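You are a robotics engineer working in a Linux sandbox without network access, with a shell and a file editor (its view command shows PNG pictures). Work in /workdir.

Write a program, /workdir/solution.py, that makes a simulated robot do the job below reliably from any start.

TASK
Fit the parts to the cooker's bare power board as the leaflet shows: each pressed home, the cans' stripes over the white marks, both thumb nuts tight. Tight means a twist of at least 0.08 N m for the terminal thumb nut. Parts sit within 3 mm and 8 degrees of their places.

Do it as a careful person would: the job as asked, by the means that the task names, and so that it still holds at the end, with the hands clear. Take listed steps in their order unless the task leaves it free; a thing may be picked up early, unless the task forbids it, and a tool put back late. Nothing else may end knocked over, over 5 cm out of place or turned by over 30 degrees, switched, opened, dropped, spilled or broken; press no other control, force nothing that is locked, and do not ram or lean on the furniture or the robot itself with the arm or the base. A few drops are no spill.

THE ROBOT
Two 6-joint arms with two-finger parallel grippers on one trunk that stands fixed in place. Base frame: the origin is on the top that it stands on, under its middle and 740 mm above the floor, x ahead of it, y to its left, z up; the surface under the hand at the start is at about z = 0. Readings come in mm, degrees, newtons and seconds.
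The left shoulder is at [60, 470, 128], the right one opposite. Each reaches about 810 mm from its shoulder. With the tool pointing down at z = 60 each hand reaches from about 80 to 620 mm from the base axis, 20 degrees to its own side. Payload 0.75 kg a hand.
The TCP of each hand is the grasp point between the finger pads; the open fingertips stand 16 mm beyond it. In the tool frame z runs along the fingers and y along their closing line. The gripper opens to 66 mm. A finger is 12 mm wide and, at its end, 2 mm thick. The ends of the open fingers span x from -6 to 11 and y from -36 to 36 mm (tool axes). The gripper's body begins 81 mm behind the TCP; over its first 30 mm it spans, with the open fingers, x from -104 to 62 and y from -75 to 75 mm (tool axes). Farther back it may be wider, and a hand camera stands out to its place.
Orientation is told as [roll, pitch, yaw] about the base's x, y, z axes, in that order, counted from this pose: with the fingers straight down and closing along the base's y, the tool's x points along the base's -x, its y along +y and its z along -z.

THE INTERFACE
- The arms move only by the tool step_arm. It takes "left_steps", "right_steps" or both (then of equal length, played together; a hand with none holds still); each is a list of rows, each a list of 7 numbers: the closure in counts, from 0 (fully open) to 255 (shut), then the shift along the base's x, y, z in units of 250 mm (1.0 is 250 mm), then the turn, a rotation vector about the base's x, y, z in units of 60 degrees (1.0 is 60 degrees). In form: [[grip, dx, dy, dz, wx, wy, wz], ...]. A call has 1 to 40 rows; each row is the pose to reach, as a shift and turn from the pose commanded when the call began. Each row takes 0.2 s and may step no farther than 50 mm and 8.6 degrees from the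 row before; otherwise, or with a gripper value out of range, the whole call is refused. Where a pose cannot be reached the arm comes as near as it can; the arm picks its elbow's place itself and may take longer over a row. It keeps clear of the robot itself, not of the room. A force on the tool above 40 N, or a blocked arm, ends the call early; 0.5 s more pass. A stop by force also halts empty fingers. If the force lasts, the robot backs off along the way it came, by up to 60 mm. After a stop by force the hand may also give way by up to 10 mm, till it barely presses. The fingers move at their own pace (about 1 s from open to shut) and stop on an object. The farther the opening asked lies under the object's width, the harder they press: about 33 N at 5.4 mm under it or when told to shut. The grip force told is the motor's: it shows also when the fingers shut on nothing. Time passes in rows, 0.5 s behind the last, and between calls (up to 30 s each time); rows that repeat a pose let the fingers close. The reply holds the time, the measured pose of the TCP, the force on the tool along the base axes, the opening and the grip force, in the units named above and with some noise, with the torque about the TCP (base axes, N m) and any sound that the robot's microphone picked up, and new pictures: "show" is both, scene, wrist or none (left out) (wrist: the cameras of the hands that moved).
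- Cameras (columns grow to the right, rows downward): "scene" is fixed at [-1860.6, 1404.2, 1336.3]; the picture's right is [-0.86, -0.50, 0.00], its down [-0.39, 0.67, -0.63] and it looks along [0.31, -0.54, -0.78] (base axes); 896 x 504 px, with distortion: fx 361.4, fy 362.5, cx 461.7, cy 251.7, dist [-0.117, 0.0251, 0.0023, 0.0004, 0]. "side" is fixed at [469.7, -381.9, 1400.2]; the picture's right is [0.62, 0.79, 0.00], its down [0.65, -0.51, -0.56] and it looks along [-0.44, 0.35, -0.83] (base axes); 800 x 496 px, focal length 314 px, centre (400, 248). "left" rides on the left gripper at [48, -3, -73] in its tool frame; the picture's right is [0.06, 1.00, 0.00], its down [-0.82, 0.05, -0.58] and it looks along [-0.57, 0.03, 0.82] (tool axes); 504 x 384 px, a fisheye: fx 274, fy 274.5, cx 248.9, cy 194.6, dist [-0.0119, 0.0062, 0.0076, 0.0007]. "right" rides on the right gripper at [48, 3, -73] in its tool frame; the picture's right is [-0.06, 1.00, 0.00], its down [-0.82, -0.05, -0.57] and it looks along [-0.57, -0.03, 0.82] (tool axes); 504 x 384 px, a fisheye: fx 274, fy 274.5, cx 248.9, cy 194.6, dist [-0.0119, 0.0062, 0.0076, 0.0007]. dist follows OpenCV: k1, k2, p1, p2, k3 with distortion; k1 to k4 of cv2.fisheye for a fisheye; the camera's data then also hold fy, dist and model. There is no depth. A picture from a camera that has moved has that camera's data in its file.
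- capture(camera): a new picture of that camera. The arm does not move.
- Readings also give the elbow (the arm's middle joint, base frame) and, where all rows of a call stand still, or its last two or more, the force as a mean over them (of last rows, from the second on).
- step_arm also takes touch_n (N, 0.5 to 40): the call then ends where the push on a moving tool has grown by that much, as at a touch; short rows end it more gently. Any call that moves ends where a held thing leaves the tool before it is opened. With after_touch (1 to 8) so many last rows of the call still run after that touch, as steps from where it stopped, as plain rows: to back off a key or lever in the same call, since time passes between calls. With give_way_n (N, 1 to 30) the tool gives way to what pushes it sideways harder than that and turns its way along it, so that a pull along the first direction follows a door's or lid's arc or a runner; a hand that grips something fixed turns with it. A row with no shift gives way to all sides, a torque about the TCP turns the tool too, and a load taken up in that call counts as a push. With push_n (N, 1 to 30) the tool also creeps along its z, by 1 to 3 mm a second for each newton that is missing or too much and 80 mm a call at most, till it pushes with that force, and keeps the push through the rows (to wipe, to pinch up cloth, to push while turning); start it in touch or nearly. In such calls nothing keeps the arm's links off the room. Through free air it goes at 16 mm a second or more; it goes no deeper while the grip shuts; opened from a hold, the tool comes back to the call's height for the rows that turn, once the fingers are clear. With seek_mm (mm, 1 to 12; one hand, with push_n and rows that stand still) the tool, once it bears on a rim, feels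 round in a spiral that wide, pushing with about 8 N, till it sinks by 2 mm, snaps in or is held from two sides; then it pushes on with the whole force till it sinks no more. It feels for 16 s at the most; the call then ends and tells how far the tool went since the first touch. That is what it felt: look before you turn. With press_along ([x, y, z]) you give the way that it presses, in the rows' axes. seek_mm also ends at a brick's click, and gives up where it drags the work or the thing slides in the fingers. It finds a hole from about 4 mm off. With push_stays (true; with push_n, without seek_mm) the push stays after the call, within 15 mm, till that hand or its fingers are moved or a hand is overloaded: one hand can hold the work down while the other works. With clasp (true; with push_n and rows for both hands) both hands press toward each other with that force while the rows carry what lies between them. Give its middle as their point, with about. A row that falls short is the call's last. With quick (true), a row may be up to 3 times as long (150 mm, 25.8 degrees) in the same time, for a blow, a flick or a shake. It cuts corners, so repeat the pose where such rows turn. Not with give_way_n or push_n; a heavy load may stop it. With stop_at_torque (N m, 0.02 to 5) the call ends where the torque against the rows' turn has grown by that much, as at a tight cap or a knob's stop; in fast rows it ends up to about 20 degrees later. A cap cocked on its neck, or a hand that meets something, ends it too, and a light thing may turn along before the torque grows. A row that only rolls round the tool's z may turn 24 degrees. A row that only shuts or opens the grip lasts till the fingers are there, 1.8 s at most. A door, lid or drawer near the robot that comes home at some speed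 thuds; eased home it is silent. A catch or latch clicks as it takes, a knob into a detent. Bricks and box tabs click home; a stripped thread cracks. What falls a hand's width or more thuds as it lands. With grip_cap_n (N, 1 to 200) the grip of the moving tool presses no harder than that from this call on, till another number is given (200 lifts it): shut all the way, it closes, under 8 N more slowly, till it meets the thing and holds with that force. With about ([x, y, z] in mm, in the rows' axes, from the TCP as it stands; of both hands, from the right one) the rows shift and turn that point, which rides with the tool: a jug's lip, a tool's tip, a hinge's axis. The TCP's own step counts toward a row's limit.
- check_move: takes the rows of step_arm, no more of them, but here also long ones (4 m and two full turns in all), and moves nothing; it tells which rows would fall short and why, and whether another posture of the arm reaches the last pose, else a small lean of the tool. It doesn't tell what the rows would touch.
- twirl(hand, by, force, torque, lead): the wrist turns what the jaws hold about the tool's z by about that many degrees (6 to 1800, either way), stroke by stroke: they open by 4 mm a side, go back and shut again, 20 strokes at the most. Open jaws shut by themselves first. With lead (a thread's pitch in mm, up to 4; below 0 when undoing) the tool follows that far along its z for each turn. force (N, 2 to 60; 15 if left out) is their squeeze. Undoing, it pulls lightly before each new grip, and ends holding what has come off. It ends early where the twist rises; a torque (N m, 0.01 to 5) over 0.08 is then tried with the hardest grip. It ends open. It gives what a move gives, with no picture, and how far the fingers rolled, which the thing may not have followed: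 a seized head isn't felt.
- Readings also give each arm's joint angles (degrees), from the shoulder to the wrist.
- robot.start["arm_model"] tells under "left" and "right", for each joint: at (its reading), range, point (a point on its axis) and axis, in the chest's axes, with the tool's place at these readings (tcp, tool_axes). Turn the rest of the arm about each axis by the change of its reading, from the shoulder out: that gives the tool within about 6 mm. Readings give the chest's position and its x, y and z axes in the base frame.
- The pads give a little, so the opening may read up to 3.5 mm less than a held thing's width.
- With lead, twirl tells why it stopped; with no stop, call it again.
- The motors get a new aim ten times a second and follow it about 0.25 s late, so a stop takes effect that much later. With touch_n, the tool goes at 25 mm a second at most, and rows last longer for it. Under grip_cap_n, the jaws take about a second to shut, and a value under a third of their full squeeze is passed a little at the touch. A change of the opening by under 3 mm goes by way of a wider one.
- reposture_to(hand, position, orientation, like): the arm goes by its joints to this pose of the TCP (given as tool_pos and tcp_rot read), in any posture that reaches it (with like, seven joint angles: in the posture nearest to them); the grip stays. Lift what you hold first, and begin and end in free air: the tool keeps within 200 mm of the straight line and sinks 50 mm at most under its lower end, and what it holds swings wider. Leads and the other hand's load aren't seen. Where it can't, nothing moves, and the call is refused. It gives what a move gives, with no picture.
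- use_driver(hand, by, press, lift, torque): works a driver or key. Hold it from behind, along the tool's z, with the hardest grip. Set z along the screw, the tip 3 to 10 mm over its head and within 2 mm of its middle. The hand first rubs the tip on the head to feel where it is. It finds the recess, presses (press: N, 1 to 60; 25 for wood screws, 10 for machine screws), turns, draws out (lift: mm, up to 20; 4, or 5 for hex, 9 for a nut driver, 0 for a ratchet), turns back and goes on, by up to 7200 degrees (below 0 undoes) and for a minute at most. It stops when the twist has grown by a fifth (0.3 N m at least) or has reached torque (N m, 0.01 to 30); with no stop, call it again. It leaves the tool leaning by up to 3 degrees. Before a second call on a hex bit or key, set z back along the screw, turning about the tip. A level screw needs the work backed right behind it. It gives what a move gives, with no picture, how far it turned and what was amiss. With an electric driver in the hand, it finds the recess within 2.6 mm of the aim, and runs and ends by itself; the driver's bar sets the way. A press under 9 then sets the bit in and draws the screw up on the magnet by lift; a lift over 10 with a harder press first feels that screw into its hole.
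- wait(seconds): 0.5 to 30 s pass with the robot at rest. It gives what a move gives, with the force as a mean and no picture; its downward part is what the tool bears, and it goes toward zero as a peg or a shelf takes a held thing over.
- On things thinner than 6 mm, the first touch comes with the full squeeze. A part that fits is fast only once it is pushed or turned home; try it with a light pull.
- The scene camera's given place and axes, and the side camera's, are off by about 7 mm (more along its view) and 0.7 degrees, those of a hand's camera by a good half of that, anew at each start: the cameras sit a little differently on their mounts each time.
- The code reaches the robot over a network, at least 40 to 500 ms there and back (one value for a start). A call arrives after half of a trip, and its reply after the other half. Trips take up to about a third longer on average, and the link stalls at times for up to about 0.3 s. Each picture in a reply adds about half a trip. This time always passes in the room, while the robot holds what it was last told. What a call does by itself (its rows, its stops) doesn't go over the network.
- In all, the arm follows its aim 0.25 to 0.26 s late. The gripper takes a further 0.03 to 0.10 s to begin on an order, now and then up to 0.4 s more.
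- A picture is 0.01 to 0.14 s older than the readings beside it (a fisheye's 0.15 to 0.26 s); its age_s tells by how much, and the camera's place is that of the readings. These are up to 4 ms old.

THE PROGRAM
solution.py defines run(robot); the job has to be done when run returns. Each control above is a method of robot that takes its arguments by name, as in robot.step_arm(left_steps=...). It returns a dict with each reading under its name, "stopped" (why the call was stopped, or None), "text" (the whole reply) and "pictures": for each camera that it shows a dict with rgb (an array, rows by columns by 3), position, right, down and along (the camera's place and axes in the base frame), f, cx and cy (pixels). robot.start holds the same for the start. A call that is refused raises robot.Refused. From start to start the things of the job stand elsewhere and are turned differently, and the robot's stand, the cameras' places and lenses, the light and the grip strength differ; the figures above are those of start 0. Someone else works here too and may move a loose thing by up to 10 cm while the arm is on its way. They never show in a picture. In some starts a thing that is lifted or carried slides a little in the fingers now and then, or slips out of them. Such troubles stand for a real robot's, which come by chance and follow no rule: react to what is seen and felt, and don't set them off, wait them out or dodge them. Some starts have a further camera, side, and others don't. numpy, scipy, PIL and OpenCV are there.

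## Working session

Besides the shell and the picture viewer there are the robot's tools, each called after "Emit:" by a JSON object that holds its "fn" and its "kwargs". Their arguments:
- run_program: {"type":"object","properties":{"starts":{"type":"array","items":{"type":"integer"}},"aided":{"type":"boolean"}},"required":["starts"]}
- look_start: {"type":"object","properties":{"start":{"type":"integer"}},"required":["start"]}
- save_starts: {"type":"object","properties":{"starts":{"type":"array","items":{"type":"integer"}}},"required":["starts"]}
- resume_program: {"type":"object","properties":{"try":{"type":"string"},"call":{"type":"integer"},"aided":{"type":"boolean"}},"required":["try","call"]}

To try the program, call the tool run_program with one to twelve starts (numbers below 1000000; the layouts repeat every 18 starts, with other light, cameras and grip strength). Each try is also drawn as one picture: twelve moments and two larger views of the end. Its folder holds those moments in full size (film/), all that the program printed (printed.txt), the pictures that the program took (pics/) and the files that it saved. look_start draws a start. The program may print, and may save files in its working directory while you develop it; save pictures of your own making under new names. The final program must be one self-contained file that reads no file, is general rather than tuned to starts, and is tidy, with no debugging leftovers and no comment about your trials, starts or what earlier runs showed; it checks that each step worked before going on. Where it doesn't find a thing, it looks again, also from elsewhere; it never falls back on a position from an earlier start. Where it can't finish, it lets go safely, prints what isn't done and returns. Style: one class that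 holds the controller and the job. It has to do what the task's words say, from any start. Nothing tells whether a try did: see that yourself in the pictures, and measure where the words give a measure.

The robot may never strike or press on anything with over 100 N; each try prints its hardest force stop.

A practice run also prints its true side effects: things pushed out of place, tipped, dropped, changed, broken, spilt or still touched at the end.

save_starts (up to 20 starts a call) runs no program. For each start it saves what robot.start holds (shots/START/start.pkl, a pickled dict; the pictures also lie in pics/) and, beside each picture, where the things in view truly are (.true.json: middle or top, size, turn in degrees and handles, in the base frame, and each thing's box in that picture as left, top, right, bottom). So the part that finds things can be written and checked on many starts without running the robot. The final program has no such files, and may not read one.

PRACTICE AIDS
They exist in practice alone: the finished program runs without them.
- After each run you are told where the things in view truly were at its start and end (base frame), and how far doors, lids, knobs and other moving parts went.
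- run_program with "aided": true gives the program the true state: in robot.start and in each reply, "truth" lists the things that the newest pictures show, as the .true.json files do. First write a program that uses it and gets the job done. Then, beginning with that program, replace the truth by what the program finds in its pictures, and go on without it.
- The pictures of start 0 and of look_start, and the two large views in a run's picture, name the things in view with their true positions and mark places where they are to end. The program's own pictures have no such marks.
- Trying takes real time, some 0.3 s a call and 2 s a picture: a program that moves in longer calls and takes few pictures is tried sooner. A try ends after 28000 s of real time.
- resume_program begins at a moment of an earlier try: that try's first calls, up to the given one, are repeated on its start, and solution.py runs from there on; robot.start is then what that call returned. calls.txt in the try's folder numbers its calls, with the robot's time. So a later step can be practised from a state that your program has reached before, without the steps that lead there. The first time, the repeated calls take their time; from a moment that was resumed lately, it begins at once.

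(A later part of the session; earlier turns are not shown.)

```bash
cd /workdir; cat src/25_hand.py src/35_parts.py
```

```text
# ------------------------------------------------- the hand and its obstacles

# Cross-sections of a finger in the tool's frame: z, x from and to, and y from and to, counted from its pad.
FINGER = np.array([(16, -1.5, 8.5, 0, 1.5), (11, -4, 10, 0, 4), (5, -7, 11.5, 0.5, 7.5), (-2, -10.5, 13, 1, 11),
                   (-10, -14, 16, 2, 15), (-20, -18, 19, 3, 20), (-32, -22, 23, 4, 24), (-45, -27, 30, 5, 26),
                   (-58, -25, 25, 5, 26), (-75, -24, 24, 3, 28)])
PAD = np.array([3.5, 0, 12.5])
# The hand's body as boxes, each from its lowest to its highest corner.
HAND_BODY = [((-38, -75, -115), (35, 75, -78)), ((-104, -28, -160), (-38, 28, -90)),
             ((32, -18, -100), (62, 18, -66)), ((-35, -35, -230), (35, 35, -115))]
FAR = 30.0


def box_points(low, high, spacing):
    """Points all over the surface of a box."""
    axes = [np.linspace(a, b, int(np.ceil((b - a) / spacing)) + 1) for a, b in zip(low, high)]
    points = np.stack(np.meshgrid(*axes), -1).reshape(-1, 3)
    return points[((points == low) | (points == high)).any(1)]


BODY_POINTS = np.vstack([box_points(low, high, 26) for low, high in HAND_BODY])


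def finger_points(opening):
    """Points on the fingers, by finger and cross-section."""
    return np.array([[[(x, side * (opening / 2 + y), z) for x in np.linspace(x0, x1, 4) for y in ys]
                      for z, x0, x1, *ys in FINGER] for side in (-1, 1)])


def hand_shape(opening, load=()):
    """Points on the hand and on what it holds, with the room that each point needs."""
    points = np.vstack([BODY_POINTS, finger_points(opening).reshape(-1, 3), np.reshape(load, (-1, 3))])
    return Record(points=points, room=np.clip(-points[:, Z] / 20, 0, 4))


def free_pixels(view, opening):
    """Which pixels of a hand's picture are not hidden by its own fingers."""
    free = np.zeros(view.rgb.shape[:2], np.uint8)
    cv2.circle(free, view.lens.centre.astype(int).tolist(), 292, 1, -1)
    for finger in to_pixels(view.lens, apply(inverse(view.mount), finger_points(opening))):
        for pair in zip(finger, finger[1:]):
            cv2.fillConvexPoly(free, cv2.convexHull(np.vstack(pair).round().astype(np.int32)), 0)
    return cv2.erode(free, np.ones((7, 7)), borderValue=0)


def block(frame, low, high, *paints):
    """A box between two corners in a frame, and the paints that it may show; any, if none is named."""
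    points = box_points(low, high, 150)
    corners = apply(frame, points)
    return Record(into=inverse(frame @ pose(EYE, np.add(low, high) / 2)), half=np.subtract(high, low) / 2,
                  low=corners.min(0), high=corners.max(0), corners=corners, top=corners[points[:, Z] == high[Z]],
                  paints=sum(1 << PAINT[name] for name in set(paints or PAINTS)))


def box_distance(offsets, half):
    outside = abs(offsets) - half
    return norm(np.maximum(outside, 0)) + np.minimum(outside.max(-1), 0)


def distances(points, blocks):
    """From each point to the nearest obstacle, up to FAR; negative inside one."""
    flat = points.reshape(-1, 3)
    order = np.argsort(flat[:, Z])
    x, y, z = flat[order].T.copy()
    nearest = np.full(len(flat), FAR)
    lows, highs = np.reshape([(b.low, b.high) for b in blocks], (-1, 2, 3)).swapaxes(0, 1)
    close = ((lows - FAR < flat.max(0, initial=-1e9)) & (highs + FAR > flat.min(0, initial=1e9))).all(1)
    for b in compress(blocks, close):
        end = np.searchsorted(z, b.high[Z] + FAR)
        near = order[:end][(x[:end] > b.low[X] - FAR) & (x[:end] < b.high[X] + FAR)
                           & (y[:end] > b.low[Y] - FAR) & (y[:end] < b.high[Y] + FAR)]
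        nearest[near] = np.minimum(nearest[near], box_distance(apply(b.into, flat[near]), b.half))
    return nearest.reshape(points.shape[:-1])


def clearance(tools, shape, blocks):
    """The room that the hand has at each of some tool poses."""
    return (distances(apply(tools, shape.points), blocks) - shape.room).min(-1)


def hand_blocks(tool, opening):
    fingers = finger_points(opening)
    pieces = np.concatenate([fingers[:, 1:], fingers[:, :-1]], 2).reshape(-1, 2 * fingers.shape[2], 3)
    return [block(tool, low, high) for low, high in HAND_BODY + list(zip(pieces.min(1), pieces.max(1)))]


def back_blocks(plank, leaflet, half_width):
    """The wall behind the bench and the leaflet that leans before it."""
    return [block(plank, (-750, 370, 0), (750, 520, 750)), block(leaflet, (-half_width, 60, 0), (half_width, 195, 60)),
            block(leaflet @ pose(turn(X, 54)), (-half_width, 0, -1), (half_width, 330, 0)),
            block(leaflet @ pose(turn(X, 54)), (-half_width, 60, -80), (half_width, 330, 0))]


def plank_blocks(plank):
    blocks = [block(plank, (-300, -145, 0), (300, 135, PLANK_Z), 'wood')]
    blocks += [block(plank, (x - 61, -110, 10), (x + 61, 110, FOAM_Z), 'foam') for x in (-207.5, 207.5)]
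    blocks += [block(plank, (x - 10, y - 4, 10), (x + 10, y + 4, 32), 'wood', 'white') for x, y in STANDS]
    return blocks + [block(plank, (x - 3, y - 6, 10), (x + 3, y + 6, 25), 'wood', 'metal') for x, y in FUSE_RESTS]


def board_blocks(board):
    blocks = [block(board, (-118, -83, 10), (118, 83, 18), 'slate', 'black')]
    blocks += [block(board, (-105, -70, 16), (105, 70, BOARD_Z), 'board', 'yellow', 'brass', 'white')]
    blocks += [block(board, (x - 6, y - 7, 16), (x + 6, y + 7, 45)) for x in (-106, 106) for y in (-63, 63)]
    blocks += [block(board, (x - 6.5, y - 6.5, 40), (x + 6.5, y + 6.5, POST_Z)) for x, y in POSTS]
    blocks += [block(board, (x - 2.5, y - 2.5, 50), (x + 2.5, y + 2.5, STUD_Z)) for x, y in POSTS]
    return blocks + [block(board, (x - 3, y - 5, 40), (x + 3, y + 5, 55)) for x, y in FUSE_CLIPS]


# --------------------------------------------------------- finding the parts

MAT_COLOUR = np.array([120, 150, 123])
# The shares of a part's outline that have to show for it to be recognised, and to be taken as still there.
RECOGNISED, STILL_THERE = 0.48, 0.3
GROUNDS = ('mat', 'wood', 'foam', 'board', 'slate')
IN_SHADE = 1 << PAINT['brown'] | 1 << PAINT['black']
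SHADES = 40
SHADE_OF = np.round((np.sqrt(np.arange(256) + 20) - 20 ** 0.5) / (275 ** 0.5 - 20 ** 0.5) * (SHADES - 1)).astype(int)
ATTITUDES = Rotation.random(700, random_state=0).as_matrix()
HALF_TURNS = Rotation.create_group('D2').as_matrix()
SWIVELS = np.vstack([turn(axis, np.arange(30, 360, 30)) for axis in (X, Y, Z)])
ROLLS = np.vstack([turn(X, flip) @ turn(Z, np.arange(0, 360, 15)) for flip in (0, 180)])


def palette(gain):
    """For each colour, the log-likelihood of each paint, in a camera with this gain."""
    random, count, tables = np.random.default_rng(0), 30000, []
    for name, (colour, darkest, brightest, gloss) in PAINTS.items():
        shade = random.uniform(darkest, brightest, (count, 1))
        tint = np.exp(random.normal(0, 1, (count, 3)) * (0.015 + 0.05 * np.maximum(1 - shade, 0)))
        sheen = gloss * random.random((count, 1)) ** 2.5 * np.ones(3)
        if name not in GROUNDS:
            sheen[::3] = random.choice([PAINTS[ground][0] for ground in GROUNDS[:3]], count // 3)
            sheen[::3] *= random.uniform(0.08, 0.35, (count // 3, 1))
        rgb = np.hypot(colour * shade * tint, sheen) * gain
        counts, _ = np.histogramdd(SHADE_OF[np.minimum(rgb, 255).astype(int)], [np.arange(SHADES + 1)] * 3)
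        tables.append(np.log(ndimage.gaussian_filter(counts / count, 0.7, mode='nearest') + 3e-6))
    return np.float32(np.stack(tables, -1))


def on_patch(patch, points):
    seen = points @ patch.matrix[:, :3].T + patch.matrix[:, 3]
    return seen[..., :2] / seen[..., 2:]


def draw_hull(canvas, patch, points, value):
    pixels = on_patch(patch, points[(points - patch.eye) @ patch.axes[:, Z] > 15])
    if len(pixels) > 2:
        cv2.fillConvexPoly(canvas, cv2.convexHull(np.int32(pixels.round())), value)


def striped(image, period):
    """From 0 to 1: how strongly an image shows stripes that are at most so many pixels apart."""
    disc = cv2.getStructuringElement(cv2.MORPH_ELLIPSE, (2 * int(period / 2) + 1,) * 2)
    ripple = cv2.morphologyEx(image, cv2.MORPH_CLOSE, disc) - cv2.morphologyEx(image, cv2.MORPH_OPEN, disc)
    return np.clip(cv2.morphologyEx(ripple, cv2.MORPH_OPEN, disc) / 4 - 0.15, 0, 1)


def patch_of(view, centre, reach, scenery, coarseness=1.0):
    """A flat picture of the surroundings of a point, and how much each paint stands out from the scenery in it."""
    eye = view.pose[:3, 3]
    along = unit(centre - eye)
    right = unit(np.cross(view.pose[:3, Y], along))
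    patch = Record(eye=eye, axes=np.c_[right, np.cross(along, right), along], distance=norm(centre - eye))
    focal = view.lens.focal[0] / coarseness
    patch.step = patch.distance / focal
    half = int(reach / patch.step)
    patch.matrix = np.array([[focal, 0, half], [0, focal, half], [0, 0, 1]]) @ inverse(pose(patch.axes, eye))[:3]
    pixels = project(view, apply(pose(patch.axes, centre), grid((half, half), 1) * patch.step))
    rgb, patch.free = sample(view.rgb, pixels), sample(view.free, pixels)
    shades = SHADE_OF[rgb]
    patch.free[[0, -1]] = patch.free[:, [0, -1]] = 0
    patch.image = blur(shades, 0.6)
    expected = np.full(patch.free.shape, -1, np.int32)
    for thing in scenery:
        there, nearer = box_distance(apply(thing.into, [centre, centre - 10 * along]), thing.half)
        behind = nearer > there or thing.high[Z] < max(centre[Z], FOAM_Z + 3)
        draw_hull(expected, patch, thing.corners, int(behind) * (thing.paints | IN_SHADE))
        draw_hull(expected, patch, thing.top, int(behind) * thing.paints)
    patch.free &= cv2.erode(np.uint8(expected != 0), np.ones((5, 5)))
    likely = view.arm.palette[shades[..., 0], shades[..., 1], shades[..., 2]].transpose(2, 0, 1)
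    light = rgb.sum(2, np.float32)
    for paint in (PAINT[name] for name in GROUNDS[:3]):
        bare = (expected == 1 << paint) & (patch.free > 0) & (likely[paint] > -9)
        if bare.sum() > 50:
            likely[paint] -= np.clip((0.6 - light / np.median(light[bare])) / 0.05, 0, 4)
    slack = np.ones((2 * int(1.5 / patch.step + 1) + 1,) * 2)
    possible = np.array([cv2.dilate(np.uint8(expected >> paint & 1), slack) for paint in PAINT.values()])
    evidence = np.clip((likely - (likely - 4 + 4 * possible).max(0) - 0.15) / 3, -1, 1)
    metal, stripes = np.maximum(evidence[PAINT['metal']], -0.7) / 2, striped(patch.image[..., 1], 6 / patch.step)
    evidence[PAINT['metal']], evidence[PAINT['fins']] = metal - stripes / 2, (metal + stripes) / 2
    patch.evidence = evidence * patch.free
    return patch


def cover(patches, skin, poses):
    """For each pose, the area (mm2) in which a part so posed explains the colours better than the scenery does."""
    total = 0
    telling = np.float32(np.clip(2 * poses[:, Z, :3] @ unit(skin.normals).T - 0.5, 0.1 + 0.9 * (skin.paints != PAINT['metal']), 1))
    for patch in patches:
        M, eyes = np.float32(patch.matrix @ poses), np.float32(apply(inverse(poses), [patch.eye])[:, 0])
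        u, v, depth = (M[..., :3] @ skin.points.T + M[..., 3:]).swapaxes(0, 1)
        u, v = (np.clip(w / depth + 0.5, 0, len(patch.free) - 1).astype(np.int32) for w in (u, v))
        facing = np.maximum(eyes @ skin.normals.T - (skin.points * skin.normals).sum(1), 0)
        total += (telling * facing / (depth * depth * depth) * patch.evidence[skin.paints, v, u]).sum(1) * patch.distance ** 2
    return total / len(patches)


def centred(kind, R, middle):
    return pose(R, middle - R @ kind.middle)


def middle_of(kind, T):
    return apply(T, [kind.middle])[..., 0, :]


def rough_poses(patches, kind, middle, count):
    """Unlike poses near a point that explain the colours well, the best first, and their scores."""
    random = np.random.default_rng(0)

    def improve(poses, strides):
        for stride in strides:
            noise = random.normal(0, stride, (len(poses), 14, 6)) * (np.arange(14) > 0)[:, None]
            R = spin(noise[..., 3:].reshape(-1, 3) * 70 / kind.radius).reshape(-1, 14, 3, 3) @ poses[:, None, :3, :3]
            trials = centred(kind, R, middle_of(kind, poses)[:, None] + noise[..., :3])
            scores = cover(patches, kind.skins[0], trials.reshape(-1, 4, 4)).reshape(-1, 14)
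            poses = trials[range(len(poses)), scores.argmax(1)]
        order = np.argsort(-scores.max(1))
        return poses[order], scores.max(1)[order]

    for wanted, strides in ((4, (4, 4, 3, 2, 1.5)), (count, (2, 2, 1.5, 1.2, 1, 0.7, 0.5))):
        poses, chosen = centred(kind, ATTITUDES[:60 * wanted], middle), []
        scores = cover(patches, kind.skins[0], poses)
        for _ in range(wanted):
            chosen.append(poses[scores.argmax()])
            scores[(poses[:, :3, :3] * chosen[-1][:3, :3]).sum((1, 2)) > 2.6] = -np.inf
        poses, scores = improve(np.array(chosen), strides)
        middle = middle_of(kind, poses[0])
    return poses, scores


def strokes_seen(patch, kind, T):
    """Which strokes of a part's outline show in a patch."""
    outline = kind.outline
    sight = unit(apply(inverse(T), [patch.eye]) - outline.points)
    a, b = (outline.normals * sight[:, None]).sum(2).T
    seen = (a * b < 0) | outline.sharp & (np.maximum(a, b) >= 0)
    origins = outline.points + 0.15 * unit(outline.normals.sum(1))
    seen[seen] = np.isinf(cast(kind.solids, origins[seen], sight[seen])[0])
    return np.flatnonzero(seen)


def trace(patch, kind, T, seen, reach):
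    """Looks within reach (mm) to both sides of each stroke for its edge or wire."""
    points, wire = apply(T, kind.outline.points[seen]), kind.outline.wire[seen]
    pin = wire & (kind.outline.points[seen, Z] < 0)
    pixels, reach = on_patch(patch, points), max(reach, 1.3 * patch.step)
    ways = on_patch(patch, points + kind.outline.ways[seen] @ T[:3, :3].T) - pixels
    across = unit(ways)[:, ::-1] * (1, -1)
    steps = np.arange(-int(3 * reach / patch.step) - 6, int(3 * reach / patch.step) + 7) / 2
    profile = sample(patch.image, pixels[:, None] + across[:, None] * steps[:, None])
    before, after = profile[:, 5:-5] - profile[:, :-10], profile[:, 5:-5] - profile[:, 10:]
    ridge = np.maximum(norm(before + after) - norm(before - after), 0) / 2 * (pin[:, None] | (before[..., 1] > 0))
    strength = np.where(wire[:, None], ridge, norm(profile[:, 7:-3] - profile[:, 3:-7]))
    offsets = steps[6:-6] * patch.step
    peak = (strength[:, 1:-1] >= strength[:, :-2]) & (strength[:, 1:-1] >= strength[:, 2:])
    merit = peak * (1 - 1 / (1 + (strength[:, 1:-1] / 2.2) ** 2)) * np.exp(-(offsets / reach) ** 2)
    index, best = np.arange(len(seen)), merit.argmax(1)
    nudge = np.clip(summit(*(strength[index, best + i] for i in range(3))), -0.5, 0.5)
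    return Record(points=points, offsets=offsets[best] + nudge * patch.step / 2, merit=merit[index, best],
                  across=across, spots=pixels * patch.step, pin=pin,
                  lengths=norm(ways) * patch.step * sample(patch.free, pixels), whole=norm(ways).sum() * patch.step)


def doubt_of(along, about, frame=EYE):
    """The covariance of a pose that may be off by so much along and about the axes of a frame."""
    axes = np.kron(np.eye(2), frame[:3, :3]) * np.r_[along * np.ones(3), about * np.ones(3)]
    return axes @ axes.T


def refine(patches, kind, T, doubt=doubt_of(30, 90), reaches=(2.5, 2.5, 1.5, 1.5, 0.8, 0.8)):
    """Moves a pose, as far as the doubt about it allows, until the outline lies on the edges."""
    moved, prior = np.zeros(6), np.linalg.inv(doubt)
    for index, reach in enumerate(reaches):
        if index % 3 == 0:
            seen = [strokes_seen(patch, kind, T) for patch in patches]
        middle, A, b = middle_of(kind, T), prior + np.diag([1, 1, 1, 0.02, 0.02, 0.02]), -prior @ moved
        for patch, strokes in zip(patches, seen):
            found = trace(patch, kind, T, strokes, reach)
            sight = (found.points - patch.eye) @ patch.axes
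            across = np.c_[found.across, -(found.across * sight[:, :2]).sum(1) / sight[:, Z]] @ patch.axes.T
            J = np.hstack([across, np.radians(np.cross(found.points - middle, across))])
            weighted = J.T * found.lengths * found.merit
            A, b = A + weighted @ J, b + weighted @ found.offsets
        step = np.linalg.solve(A, b)
        T, moved = centred(kind, spin(step[3:]) @ T[:3, :3], middle + step[:3]), moved + step
    return T


def crowding(found):
    """For each stroke, how many lines of the outline run together there in the picture."""
    sideways, lengthwise = found.across @ found.spots.T, found.across @ (found.spots[:, ::-1] * (1, -1)).T
    apart = (sideways - sideways.diagonal()[:, None]) ** 2 + (lengthwise - lengthwise.diagonal()[:, None]) ** 2 / 16
    return np.maximum(np.exp(-apart) * (found.across @ found.across.T) ** 2 @ found.lengths / 7, 1)


def likeness(patches, kind, T):
    """A score for how well a pose explains the colours, the edges and the pins; and the share of its outline that is found."""
    found = [trace(patch, kind, T, strokes_seen(patch, kind, T), 0.8) for patch in patches]
    lengths = np.concatenate([each.lengths / crowding(each) for each in found]) / len(patches)
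    merit, pin = (np.concatenate([getattr(each, name) for each in found]) for name in ('merit', 'pin'))
    score = cover(patches, kind.skins[1], T[None])[0] / 4 + lengths @ np.where(pin, 5 * (merit - 0.15), merit - 0.3)
    return score, lengths @ merit / max(lengths.sum(), 0.5 * np.mean([each.whole for each in found]))


def in_foam(T):
    return T[Z, Z] > 0.97 and abs(T[Z, 3] - FOAM_Z) < 3.5


def unrest(kind, T, scenery):
    """A penalty for a pose in which a part floats, or sinks into the scenery."""
    if kind.faint or T[Z, Z] > 0.95 and T[Z, 3] > kind.seat - 3:
        return 0
    points = kind.points[kind.points[:, Z] >= 0] if in_foam(T) else kind.points
    return 3 * np.clip(abs(distances(apply(T, points), scenery).min()) - 2, 0, 8)


def same_way(kind, A, B):
    """Whether two poses of a part differ by little more than its symmetry."""
    R = A[:3, :3].T @ B[:3, :3]
    return R[Z, Z] > 0.9 and (abs(R[X, X]) if kind.either_way else R[X, X]) > 0.9


def gap(kind, A, B):
    """How far apart the middles of two poses of a part are, and the angle between the poses."""
    return norm(middle_of(kind, A) - middle_of(kind, B)), norm(spin_vector(A[..., :3, :3] @ B[:3, :3].T))


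def best_pose(patches, kind, starts, penalty=lambda T: 0):
    """The pose that fits best, sought from some starts; its score; and its lead over all unlike poses."""
    def ranked(poses):
        return sorted(((T, likeness(patches, kind, T)[0] - penalty(T)) for T in poses), key=lambda fit: -fit[1])

    def twins(T, turns):
        return centred(kind, T[:3, :3] @ turns, middle_of(kind, T))

    def polished(poses):
        rough = ranked(refine(patches, kind, T, reaches=(3, 2, 1.2)) for T in poses)
        return ranked(refine(patches, kind, T) for T, _ in rough[:6])

    random, fits, scores = np.random.default_rng(0), polished(starts), [-np.inf] * 2
    while fits[0][1] > scores[-2] + 2 and len(scores) < 9:
        T, score = fits[0]
        scores.append(score)
        trials = twins(T, np.vstack([random.choice(SWIVELS, 16, False), spin(random.normal(0, 150 / kind.radius, (20, 3)))]))
        trials[:, :3, 3] += random.normal(0, 1, (len(trials), 3)) * random.uniform(0, 3, (len(trials), 1))
        alike = ranked(twins(T, ROLLS if kind.round else HALF_TURNS))[:4]
        fits = sorted(fits + polished(trials) + polished(twin for twin, _ in alike), key=lambda fit: -fit[1])
    alike = ranked(twins(fits[0][0], ROLLS if kind.round else HALF_TURNS))
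    T, score = alike[0]
    if kind.name == 'fuse':
        T = max(twins(T, turn(X, np.arange(360))), key=lambda twin: twin[Z, Z])
    return T, score, score - max(s for other, s in fits + alike if not same_way(kind, T, other))


def shifted_pose(patches, kind, T):
    """The pose that fits best among those that are turned about as T and lie level with it, close by."""
    fits = [refine(patches, kind, shift(*way) @ T, doubt_of((2, 2, 0.7), (0.5, 0.5, 2))) for way in grid((9, 9), 3).reshape(-1, 3)]
    return max(fits, key=lambda fit: likeness(patches, kind, fit)[0] - gap(kind, fit, T)[0])


def plan_view(views, points, scenery):
    """For each paint, how much it stands out at some points in the views, the steep views counting most."""
    total, weights = np.zeros((len(PAINTS),) + points.shape[:-1], np.float32), 0.02
    for view in views:
        centre = on_level(view, view.lens.centre * (1, 0.8), BOARD_Z + 5)
        patch = patch_of(view, centre, 1.2 * norm(centre - view.pose[:3, 3]), scenery, 2)
        sight = unit(points - patch.eye)
        ahead = sight @ patch.axes[:, Z] > 0.4
        pixels = np.where(ahead[..., None], on_patch(patch, points), 0)
        weight = sample(patch.free, pixels) * sight[..., Z] ** 6
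        total += weight * np.array([sample(np.maximum(evidence, 0), pixels) for evidence in patch.evidence])
        weights += weight
    return total / weights


def best_views(views, spot, count):
    """The views that show a spot best."""
    def merit(view):
        around = spot + grid((12, 12), 6)
        return sample(view.free, project(view, around)).mean() ** 2 / norm(view.pose[:3, 3] - spot)
    return [view for view in sorted(views, key=merit, reverse=True)[:count] if merit(view) > 0.0005]


def find_leaflet(views, plank):
    """The pose of the leaflet's front edge: where, behind the plank, no view shows the mat."""
    points, mat = apply(plank @ shift(y=220), grid((400, 90), 1)), -0.01
    for view in views:
        shades = SHADE_OF[view.rgb]
        seen = np.float32(view.arm.palette[shades[..., 0], shades[..., 1], shades[..., 2]].argmax(2) == PAINT['mat'])
        mat = np.maximum(mat, sample(cv2.medianBlur(seen, 5) * view.free, project(view, points)))
    wanted = np.ones((50, 451), np.float32)
    wanted[15:, 15:-15] = -0.5
    fits = []
    for yaw in np.arange(-6, 6.5, 0.5):
        turned = cv2.warpAffine(mat, cv2.getRotationMatrix2D((400, 90), yaw, 1), mat.shape[::-1], borderMode=cv2.BORDER_REPLICATE)
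        _, score, _, (x, y) = cv2.minMaxLoc(cv2.matchTemplate(turned, wanted, cv2.TM_CCORR))
        fits.append((score, plank @ pose(turn(Z, yaw), (0, 220, 0)) @ shift(x - 175, y - 79)))
    return max(fits, key=lambda fit: fit[0])[1]
```

```bash
cd /workdir; cat src/40_grasps.py src/58_plan.py src/55_search.py
```

```text
# -------------------------------------------------------------------- grasps

GRASP = [('pose', float, (4, 4)), ('width', float), ('square', bool), ('cost', float)]
HAND_OVER_COST = 10.0
# Ways in which a part may have slid between the pads; the first is none.
SLIPS = np.array([shift(*PAD) @ pose(turn(Y, tilt), (0.8 * way, 0, 0.6 * way)) @ shift(*-PAD)
                  for tilt in (0, -14, 14) for way in (0, -3, 3, -6, 6)])
MEETINGS = np.vstack([pose(Rotation.random(2500, random_state=1).as_matrix(), p)
                      for p in product((200, 270), (-90, 0, 90), (160, 210))])


def hand_distance(points, opening):
    """How far points, given in a tool's frame, lie outside that hand."""
    x, y, z = np.moveaxis(points, -1, 0)
    x0, x1, y0, y1 = (np.interp(z, FINGER[::-1, 0], FINGER[::-1, i]) for i in range(1, 5))
    beyond_pad = abs(y) - opening / 2
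    outside = np.stack([np.maximum(x0 - x, x - x1), np.maximum(y0 - beyond_pad, beyond_pad - y1), abs(z + 30) - 46], -1)
    nearest = norm(np.maximum(outside, 0)) + np.minimum(outside.max(-1), 0)
    behind = z < -40
    for low, high in HAND_BODY:
        outside = box_distance(points[behind] - np.add(low, high) / 2, np.subtract(high, low) / 2) - 5
        nearest[behind] = np.minimum(nearest[behind], outside)
    return nearest


def grasps_of(kind):
    """All grasps of a kind of part: the tool's pose in the part's frame, the width, and whether it is a square one."""
    found = []
    for each in kind.grips:
        for yaw, tilt in product({None: range(0, 360, 15), X: (90, 270)}.get(each.axis, (0, 180)), range(0, 360, 15)):
            R = turn(X, 90 * (each.axis == Z)) @ turn(Z, yaw) @ turn(Y, tilt) @ DOWN
            found += [(pose(R, pad - R @ PAD), each.width, yaw % 45 == 0 and tilt % 45 == 0, 0) for pad in each.pads]
    grasps = np.rec.fromrecords(found, GRASP)
    room = hand_distance(apply(inverse(grasps.pose), kind.points), grasps.width[:, None] + 1).min(1)
    return grasps[room > 0]


def depth_of(kind, grasp):
    """How far the fingertips pass a part's nearest point on their way to a grasp."""
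    return FINGER[0, 0] - apply(inverse(grasp.pose), kind.points)[:, Z].min()


def between_pads(kind, seen, before):
    """A part's pose in a tool's frame as seen from outside, put midway between the pads as it was before."""
    return shift(y=(middle_of(kind, before) - middle_of(kind, seen))[Y]) @ seen


def cheapest(grasps, costs, count):
    """The grasps of least cost, with their costs; those much like a cheaper one come last."""
    grasps = grasps[np.isfinite(costs)].copy()
    grasps.cost = costs[np.isfinite(costs)]
    chosen, handicap = [], grasps.cost.copy()
    for _ in range(min(count, len(grasps))):
        chosen.append(handicap.argmin())
        handicap += 0.7 * ((grasps.pose[:, :3, :3] * grasps.pose[chosen[-1], :3, :3]).sum((1, 2)) > 2.8)
        handicap[chosen[-1]] = np.inf
    return grasps[chosen]


def tightness(room, least, ample):
    """The cost of having only so much room."""
    return np.where(room > least, 8 * np.clip((ample - room) / (ample - least), 0, 1) ** 2, np.inf)


def tilt_of(tools):
    """How many degrees the fingers point off straight down."""
    return np.degrees(np.arccos(np.clip(-tools[..., Z, Z], -1, 1)))


def room_to_grip(tools, openings, blocks):
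    """The room of an open hand at tool poses and on its way to them; far from the fingertips, room counts for less."""
    room = np.full(len(tools), FAR)
    for opening, back in product(np.unique(openings), (0, 3, 8, 20, 35)):
        these, shape = (openings == opening) & (room > -5), hand_shape(opening)
        gaps = distances(apply(tools[these] @ shift(z=-back), shape.points), blocks)
        room[these] = np.minimum(room[these], (gaps / (1 + shape.room) ** np.sign(gaps)).min(-1))
    return room


def posture_costs(arm, tools, lift):
    """The cost of reaching tool poses, the stretch before them and the one above them."""
    q = backward(arm, np.array([tools, tools @ shift(z=-35), shift(z=lift) @ tools]))
    reached = within_limits(q, 2).all(0) & (abs(q - q[0]).max((0, 2)) < 35)
    return np.where(reached, 2 * ~within_limits(q, 10).all(0) + (q[0, :, 3] / 60) ** 2 + 2 * (q[0, :, 2] > 152), np.inf)


def hand_over_costs(givers, takers):
    """For each pair of grasps of one part, the cost of passing it from the first to the second."""
    between = (inverse(givers.pose)[:, None] @ takers.pose).reshape(-1, 4, 4)
    widths = np.array(list(product(givers.width, takers.width))).reshape(-1, 2)
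    room = np.where(between[:, Z, Z] < 0.15, FAR, -1.0)
    for back, stride, (moving, T) in product((0, 12), (5, 1), ((1, between), (0, inverse(between)))):
        for width in np.unique(widths[:, moving]):
            these = np.flatnonzero((widths[:, moving] == width) & (room > 0.3))
            points = np.vstack([BODY_POINTS[::4], finger_points(width + 6)[:, :, (0, 1, 6, 7)].reshape(-1, 3)]
                               + [finger_points(width)[:, :4].reshape(-1, 3)] * (back == 0))
            gaps = hand_distance(apply(T[these], points[::stride] - (0, 0, back)), widths[these, 1 - moving, None])
            room[these] = np.minimum(room[these], gaps.min(1))
    costs = HAND_OVER_COST + tightness(room, 0.3, 4) + 4 * np.maximum(-between[:, Z, Z] - 0.6, 0)
    return costs.reshape(len(givers), len(takers))


    # ---- planning

    def room_to_pick(self, part, tools, openings):
        """The room for the hand at a part; where the part seems to be sunk in its ground, the ground lies that much lower."""
        points = apply(part.pose, part.kind.points[part.kind.points[:, Z] >= 0])
        sunk = min(-distances(points, self.scenery(*self.parts)).min(), (self.ground(points) - points)[:, Z].max())
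        return room_to_grip(shift(z=max(sunk, 0)) @ tools, openings, self.scenery(part))

    def room_to_fit(self, part, tools, openings):
        """The room for the hand at a part's place; at a clip's, a finger reaches between the fins of the heat sink."""
        return room_to_grip(tools, openings, self.scenery(*(self.parts if part.kind.name == 'clip' else [part])))

    def pick_costs(self, arm, part, grasps):
        """The cost of picking a part up where it lies with each grasp."""
        tools = part.pose @ grasps.pose
        costs = np.where(tilt_of(tools) < 65, posture_costs(arm, tools, 35) + (tilt_of(tools) / 30) ** 2, np.inf)
        fit = np.isfinite(costs)
        costs[fit] += 3 * tightness(self.room_to_pick(part, tools[fit], grasps.width[fit] + 5), -4, 2.5)
        costs += norm(apply(grasps.pose, [PAD])[:, 0] - part.kind.middle) / 12
        for failed in part.failures:
            costs += 5 * ((grasps.pose[:, :3, :3] * failed[:3, :3]).sum((1, 2)) > 2.8)
            costs += 5 * (norm(apply(grasps.pose - failed, [PAD])[:, 0]) < 3)
        return costs

    def places(self, part):
        """All poses in which a part is rightly fitted."""
        step = 30 if part.kind.name == 'nut' else 180 if part.kind.either_way else 360
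        return self.board @ part.place @ pose(turn(Z, np.arange(0, 360, step)))

    def fitting_costs(self, arm, part, grasps):
        """For each of a part's places, the cost of fitting it there with each grasp."""
        kind = part.kind
        places = self.places(part)
        tools = (places[:, None] @ grasps.pose).reshape(-1, 4, 4)
        costs = np.where(tilt_of(tools) < 65, posture_costs(arm, tools, 30) + (tilt_of(tools) / 20) ** 2, np.inf)
        fit, widths = np.isfinite(costs), np.tile(grasps.width, len(places))
        costs[fit] += tightness(self.room_to_fit(part, tools[fit], widths[fit] + 3), -1.5, 2.5)
        camera_outside = np.maximum(tools[:, :2, X] @ (places[0] - self.board)[:2, 3], 0)
        pads = apply(grasps.pose, [PAD])[:, 0]
        may_topple = (grasps.pose[:, :2, Y] @ unit(np.ptp(kind.pins or [(0.0, 0.0)], axis=0))) ** 2
        return ((costs + camera_outside / 60).reshape(len(places), -1) + 3 * may_topple
                + norm(pads[:, :2]) / 3 + abs(pads[:, Z] - 0.7 * kind.high[Z]) / 20)

    def plan(self, part, holds):
        """The cheapest chain of arms and grasps from one of the holds (arm, grasps) to the part's place."""
        grasps, chains = grasps_of(part.kind), []
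        finals = {arm.name: self.fitting_costs(arm, part, grasps).min(0) for arm in self.arms}
        for passes, (arm, firsts) in product(range(3), holds):
            if not len(firsts) or chains and chains[0].cost < firsts.cost.min() + passes * HAND_OVER_COST:
                continue
            arms = [arm, self.other(arm), arm][:passes + 1]
            if passes == 0:
                stages, costs = [firsts], firsts.cost + self.fitting_costs(arm, part, firsts).min(0)
            else:
                count = 90 if passes == 1 else 30
                stages = [cheapest(firsts, firsts.cost, count), cheapest(grasps, finals[arms[-1].name], count)]
                stages[1:1] = [grasps[grasps.square]] * (passes - 1)
                costs = stages[0].cost
                for givers, takers in zip(stages, stages[1:]):
                    costs = costs[..., None] + hand_over_costs(givers, takers) + takers.cost
            for _ in range(6 if costs.size else 0):
                best = np.unravel_index(costs.argmin(), costs.shape)
                chain = Record(cost=costs[best], arms=arms, grasps=[stage[i] for stage, i in zip(stages, best)])
                if np.isfinite(chain.cost) and all(len(self.meetings(giver, inverse(a.pose) @ b.pose))
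                                                   for giver, a, b in zip(arms, chain.grasps, chain.grasps[1:])):
                    chains = sorted(chains + [chain], key=lambda chain: chain.cost)
                    break
                costs[best] = np.inf
        return chains[0] if chains else None

    def meetings(self, giver, between):
        """Poses of a tool, the best first, at which the other tool can take the given pose in its frame."""
        taker, tools = self.other(giver), MEETINGS[MEETINGS[:, Z, Z] < 0.3]
        for arm, offset in ((giver, np.eye(4)), (taker, between), (giver, shift(z=-40)), (taker, between @ shift(z=-60))):
            tools = tools[within_limits(backward(arm, tools @ offset), 10)]
        postures, costs = [backward(giver, tools), backward(taker, tools @ between)], 0
        for arm, q in zip((giver, taker), postures):
            along = forward(arm, q)[:, :3, Z]
            costs += (q[:, 3] / 50) ** 2 + (q[:, 5] / 150) ** 4 + ((q[:, 4] - 60) / 45) ** 2 + np.maximum(q[:, 2] - 120, 0) / 15
            costs += 4 * np.maximum(along[:, Y] * arm.side, 0) + 3 * np.maximum(along[:, Z], 0)
        costs += (tools @ between @ taker.mount)[:, Z, Z]
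        forearms = [apply(links(arm, q)[2], np.outer((0, 100, 200, 300), EYE[X])) for arm, q in zip((giver, taker), postures)]
        apart = norm(forearms[0][:, None] - forearms[1][:, :, None]).min((1, 2)) > 170
        tools, blocks = tools[apart][np.argsort(costs[apart])[:40]], self.scenery()
        room = clearance(np.array([tools, tools @ between, tools @ between @ shift(z=-60)]), hand_shape(66), blocks)
        return tools[room.min(0) > 20]


    # ---- finding parts

    def take_stock(self, views):
        """Learns the cameras' colours from the mat, and where the leaflet and the parts lie."""
        self.plank = self.board
        around = grid((340, 170), 10).reshape(-1, 3)
        around = apply(self.plank, around[(abs(around[:, :2]) > (320, 155)).any(1)])
        for arm in self.arms:
            seen = np.vstack([sample(np.dstack([view.rgb, view.free]), project(view, around))
                              for view in views if view.arm is arm])
            arm.gain = np.median(seen[seen[:, 3] > 0, :3], 0) / MAT_COLOUR
            arm.palette = palette(arm.gain)
        self.leaflet = find_leaflet(views, self.plank)
        chart, parts = self.chart(views), sorted(self.parts, key=lambda part: SEARCH_ORDER.index(part.kind.name))
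        for part in parts:
            part.pose = next(self.candidates(part.kind, chart), None)
        for part in sorted((part for part in parts if part.pose is not None), key=lambda part: part.pose[Y, 3]):
            self.inspect(part)
        for part in parts:
            if part.pose is None:
                self.search(part, chart)

    def ground(self, points):
        """The points of the bench, plank, foam or board that lie under the given ones."""
        points = points * (1.0, 1.0, 0.0)
        for b in plank_blocks(self.plank)[:3] + board_blocks(self.board)[:2]:
            points[(abs(apply(b.into, points)) < b.half)[..., :2].all(-1), Z] = b.high[Z]
        return points

    def chart(self, views):
        """Pictures of the bench, with how much each paint stands out at points just above it."""
        points = self.ground(grid((310, 540), 3) + (270, 0, 0)) + np.array([7, 14, 22])[:, None, None, None] * EYE[Z]
        return Record(views=views, points=points, paints=plan_view(views, points, self.scenery()), things={}, searched=set())

    def candidates(self, kind, chart):
        """Rough poses at which a chart seems to show a part that is not accounted for, the likeliest first."""
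        for T in self.plank @ centred(kind, EYE, np.reshape(kind.rests, (-1, 3))):
            if all(part.pose is None or norm((part.pose - T)[:3, 3]) > 12 for part in self.parts):
                yield T
        scenery, found = self.scenery(), []
        free = distances(chart.points, scenery).min(0) > 1
        colour = sum(chart.paints[PAINT[name]] for name in kind.paints[:2] if name == kind.paints[0] or name == 'black') * free
        maps = np.array([blur(level, kind.radius / 9) - 0.8 * blur(level, kind.radius / 3) for level in colour]) * free
        peaks = (maps == ndimage.maximum_filter(maps, 9)) & (maps > max(0.2 * maps.max(), 0.015))
        unclaimed = [spot for spot in chart.things.values() if distances(spot, scenery) > 1] * (kind.name in chart.searched)
        chart.searched.add(kind.name)
        for spot in [*chart.points[peaks][np.argsort(-maps[peaks])[:8]], *unclaimed]:
            patches, fits = [patch_of(view, spot, kind.radius + 22, scenery) for view in best_views(chart.views, spot, 4)], []
            for T in self.starts(kind, patches, spot) if len(patches) > 1 else ():
                T = refine(patches, kind, T)
                score, share = likeness(patches, kind, T)
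                fits.append(((score - 2 * unrest(kind, T, scenery)) * max(share - 0.2, 0) * (3 if in_foam(T) else 1), T))
            found += sorted(fits, key=lambda fit: fit[0])[-1:]
        self.note('candidates ' + kind.name, found=[(round(m), *middle_of(kind, T)[:2].astype(int).tolist()) for m, T in found if m > 0])
        poses = []
        for merit, T in sorted(found, key=lambda fit: -fit[0]):
            if merit > 0.5 and all(gap(kind, T, other)[0] > 15 for other in poses):
                poses.append(T)
                chart.things[tuple(middle_of(kind, T) // 30)] = middle_of(kind, T)
        yield from poses

    def starts(self, kind, patches, spot):
        """Poses from which to fit a part near a spot: those that suit the colours, and standing ones."""
        poses = [*rough_poses(patches, kind, spot, 10)[0], centred(kind, self.plank[:3, :3], spot)]
        for z in {0, -kind.low[Z]}:
            standing = pose(self.plank[:3, :3], self.ground(spot + grid((12, 12), 1.5).reshape(-1, 3)) + (0, 0, z))
            poses.append(standing[cover(patches, kind.skins[0], standing).argmax()])
        return poses

    def nearer_arm(self, point):
        return self.arms[int(point[Y] < 0)]

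    def look_at(self, part, views, **sides):
        """Adds close views of a part to a list, and gives the patches of them all."""
        spot = middle_of(part.kind, part.pose)
        views += self.close_views(self.nearer_arm(spot), spot, part.kind.radius, part, **sides)
        return [patch_of(view, middle_of(part.kind, part.pose), part.kind.radius + 22, self.scenery(part)) for view in views]

    def inspect(self, part):
        """Finds a part's exact pose from close by.  Tells whether the part is there; if not, its pose is forgotten."""
        kind, views = part.kind, []
        for azimuths, slant in (((-60, 180, 60), 30), ((120, 180, -120), 55)):
            patches, scenery = self.look_at(part, views, azimuths=azimuths, slant=slant), self.scenery(part)
            if len(patches) < 2:
                score = share = 0
                continue
            T = refine(patches, kind, part.pose, doubt_of(2, 2))
            (score, share), (moved, turned) = likeness(patches, kind, T), gap(kind, T, part.pose)
            if part.share and share > 0.9 * part.share and moved < 2.5 and turned < 6:
                self.note('again', part, T, views, part.pose, score=score, share=share)
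                part.pose = T
                return True
            if kind.faint and part.pose[Z, 3] > 16 and part.pose[Z, Z] > 0.95:
                T, lead = shifted_pose(patches, kind, part.pose), np.inf
            else:
                starts = [part.pose, *self.starts(kind, patches, middle_of(kind, part.pose))]
                T, _, lead = best_pose(patches, kind, starts, lambda T: unrest(kind, T, scenery))
            score, share = likeness(patches, kind, T)
            part.pose, part.share, part.sure = T, None, not kind.pins or lead > (2 if in_foam(T) and not kind.round else 4)
            self.note('inspect', part, T, views, score=score, share=share, lead=lead)
            if share < STILL_THERE or share > RECOGNISED + 0.05 and (part.sure or in_foam(T) and kind.either_way):
                break
        found = share > RECOGNISED and score > (4 if kind.faint else 13)
        part.pose, part.share = (part.pose, share) if found else (None, None)
        return found

    def search(self, part, chart):
        """Inspects the spots at which a chart seems to show a part.  Tells whether it is at one."""
        for part.pose in islice(self.candidates(part.kind, chart), 3):
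            if self.inspect(part):
                return True
        return False

    def find(self, part):
        """Looks for a part where it was last seen, then around there, then all over the bench."""
        if part.pose is not None:
            spot = self.ground(part.pose[None, :3, 3])[0]
            if self.inspect(part) or self.search(part, self.chart(self.close_views(self.nearer_arm(spot), spot, 70, slant=20))):
                return
        for variant in (1, 2):
            if self.search(part, self.chart([view for arm in self.arms for view in self.survey_views(arm, variant)])):
                return
        raise RuntimeError(f'the {part.kind.name} was not found')

    def note(self, *facts, **figures):
        pass
```

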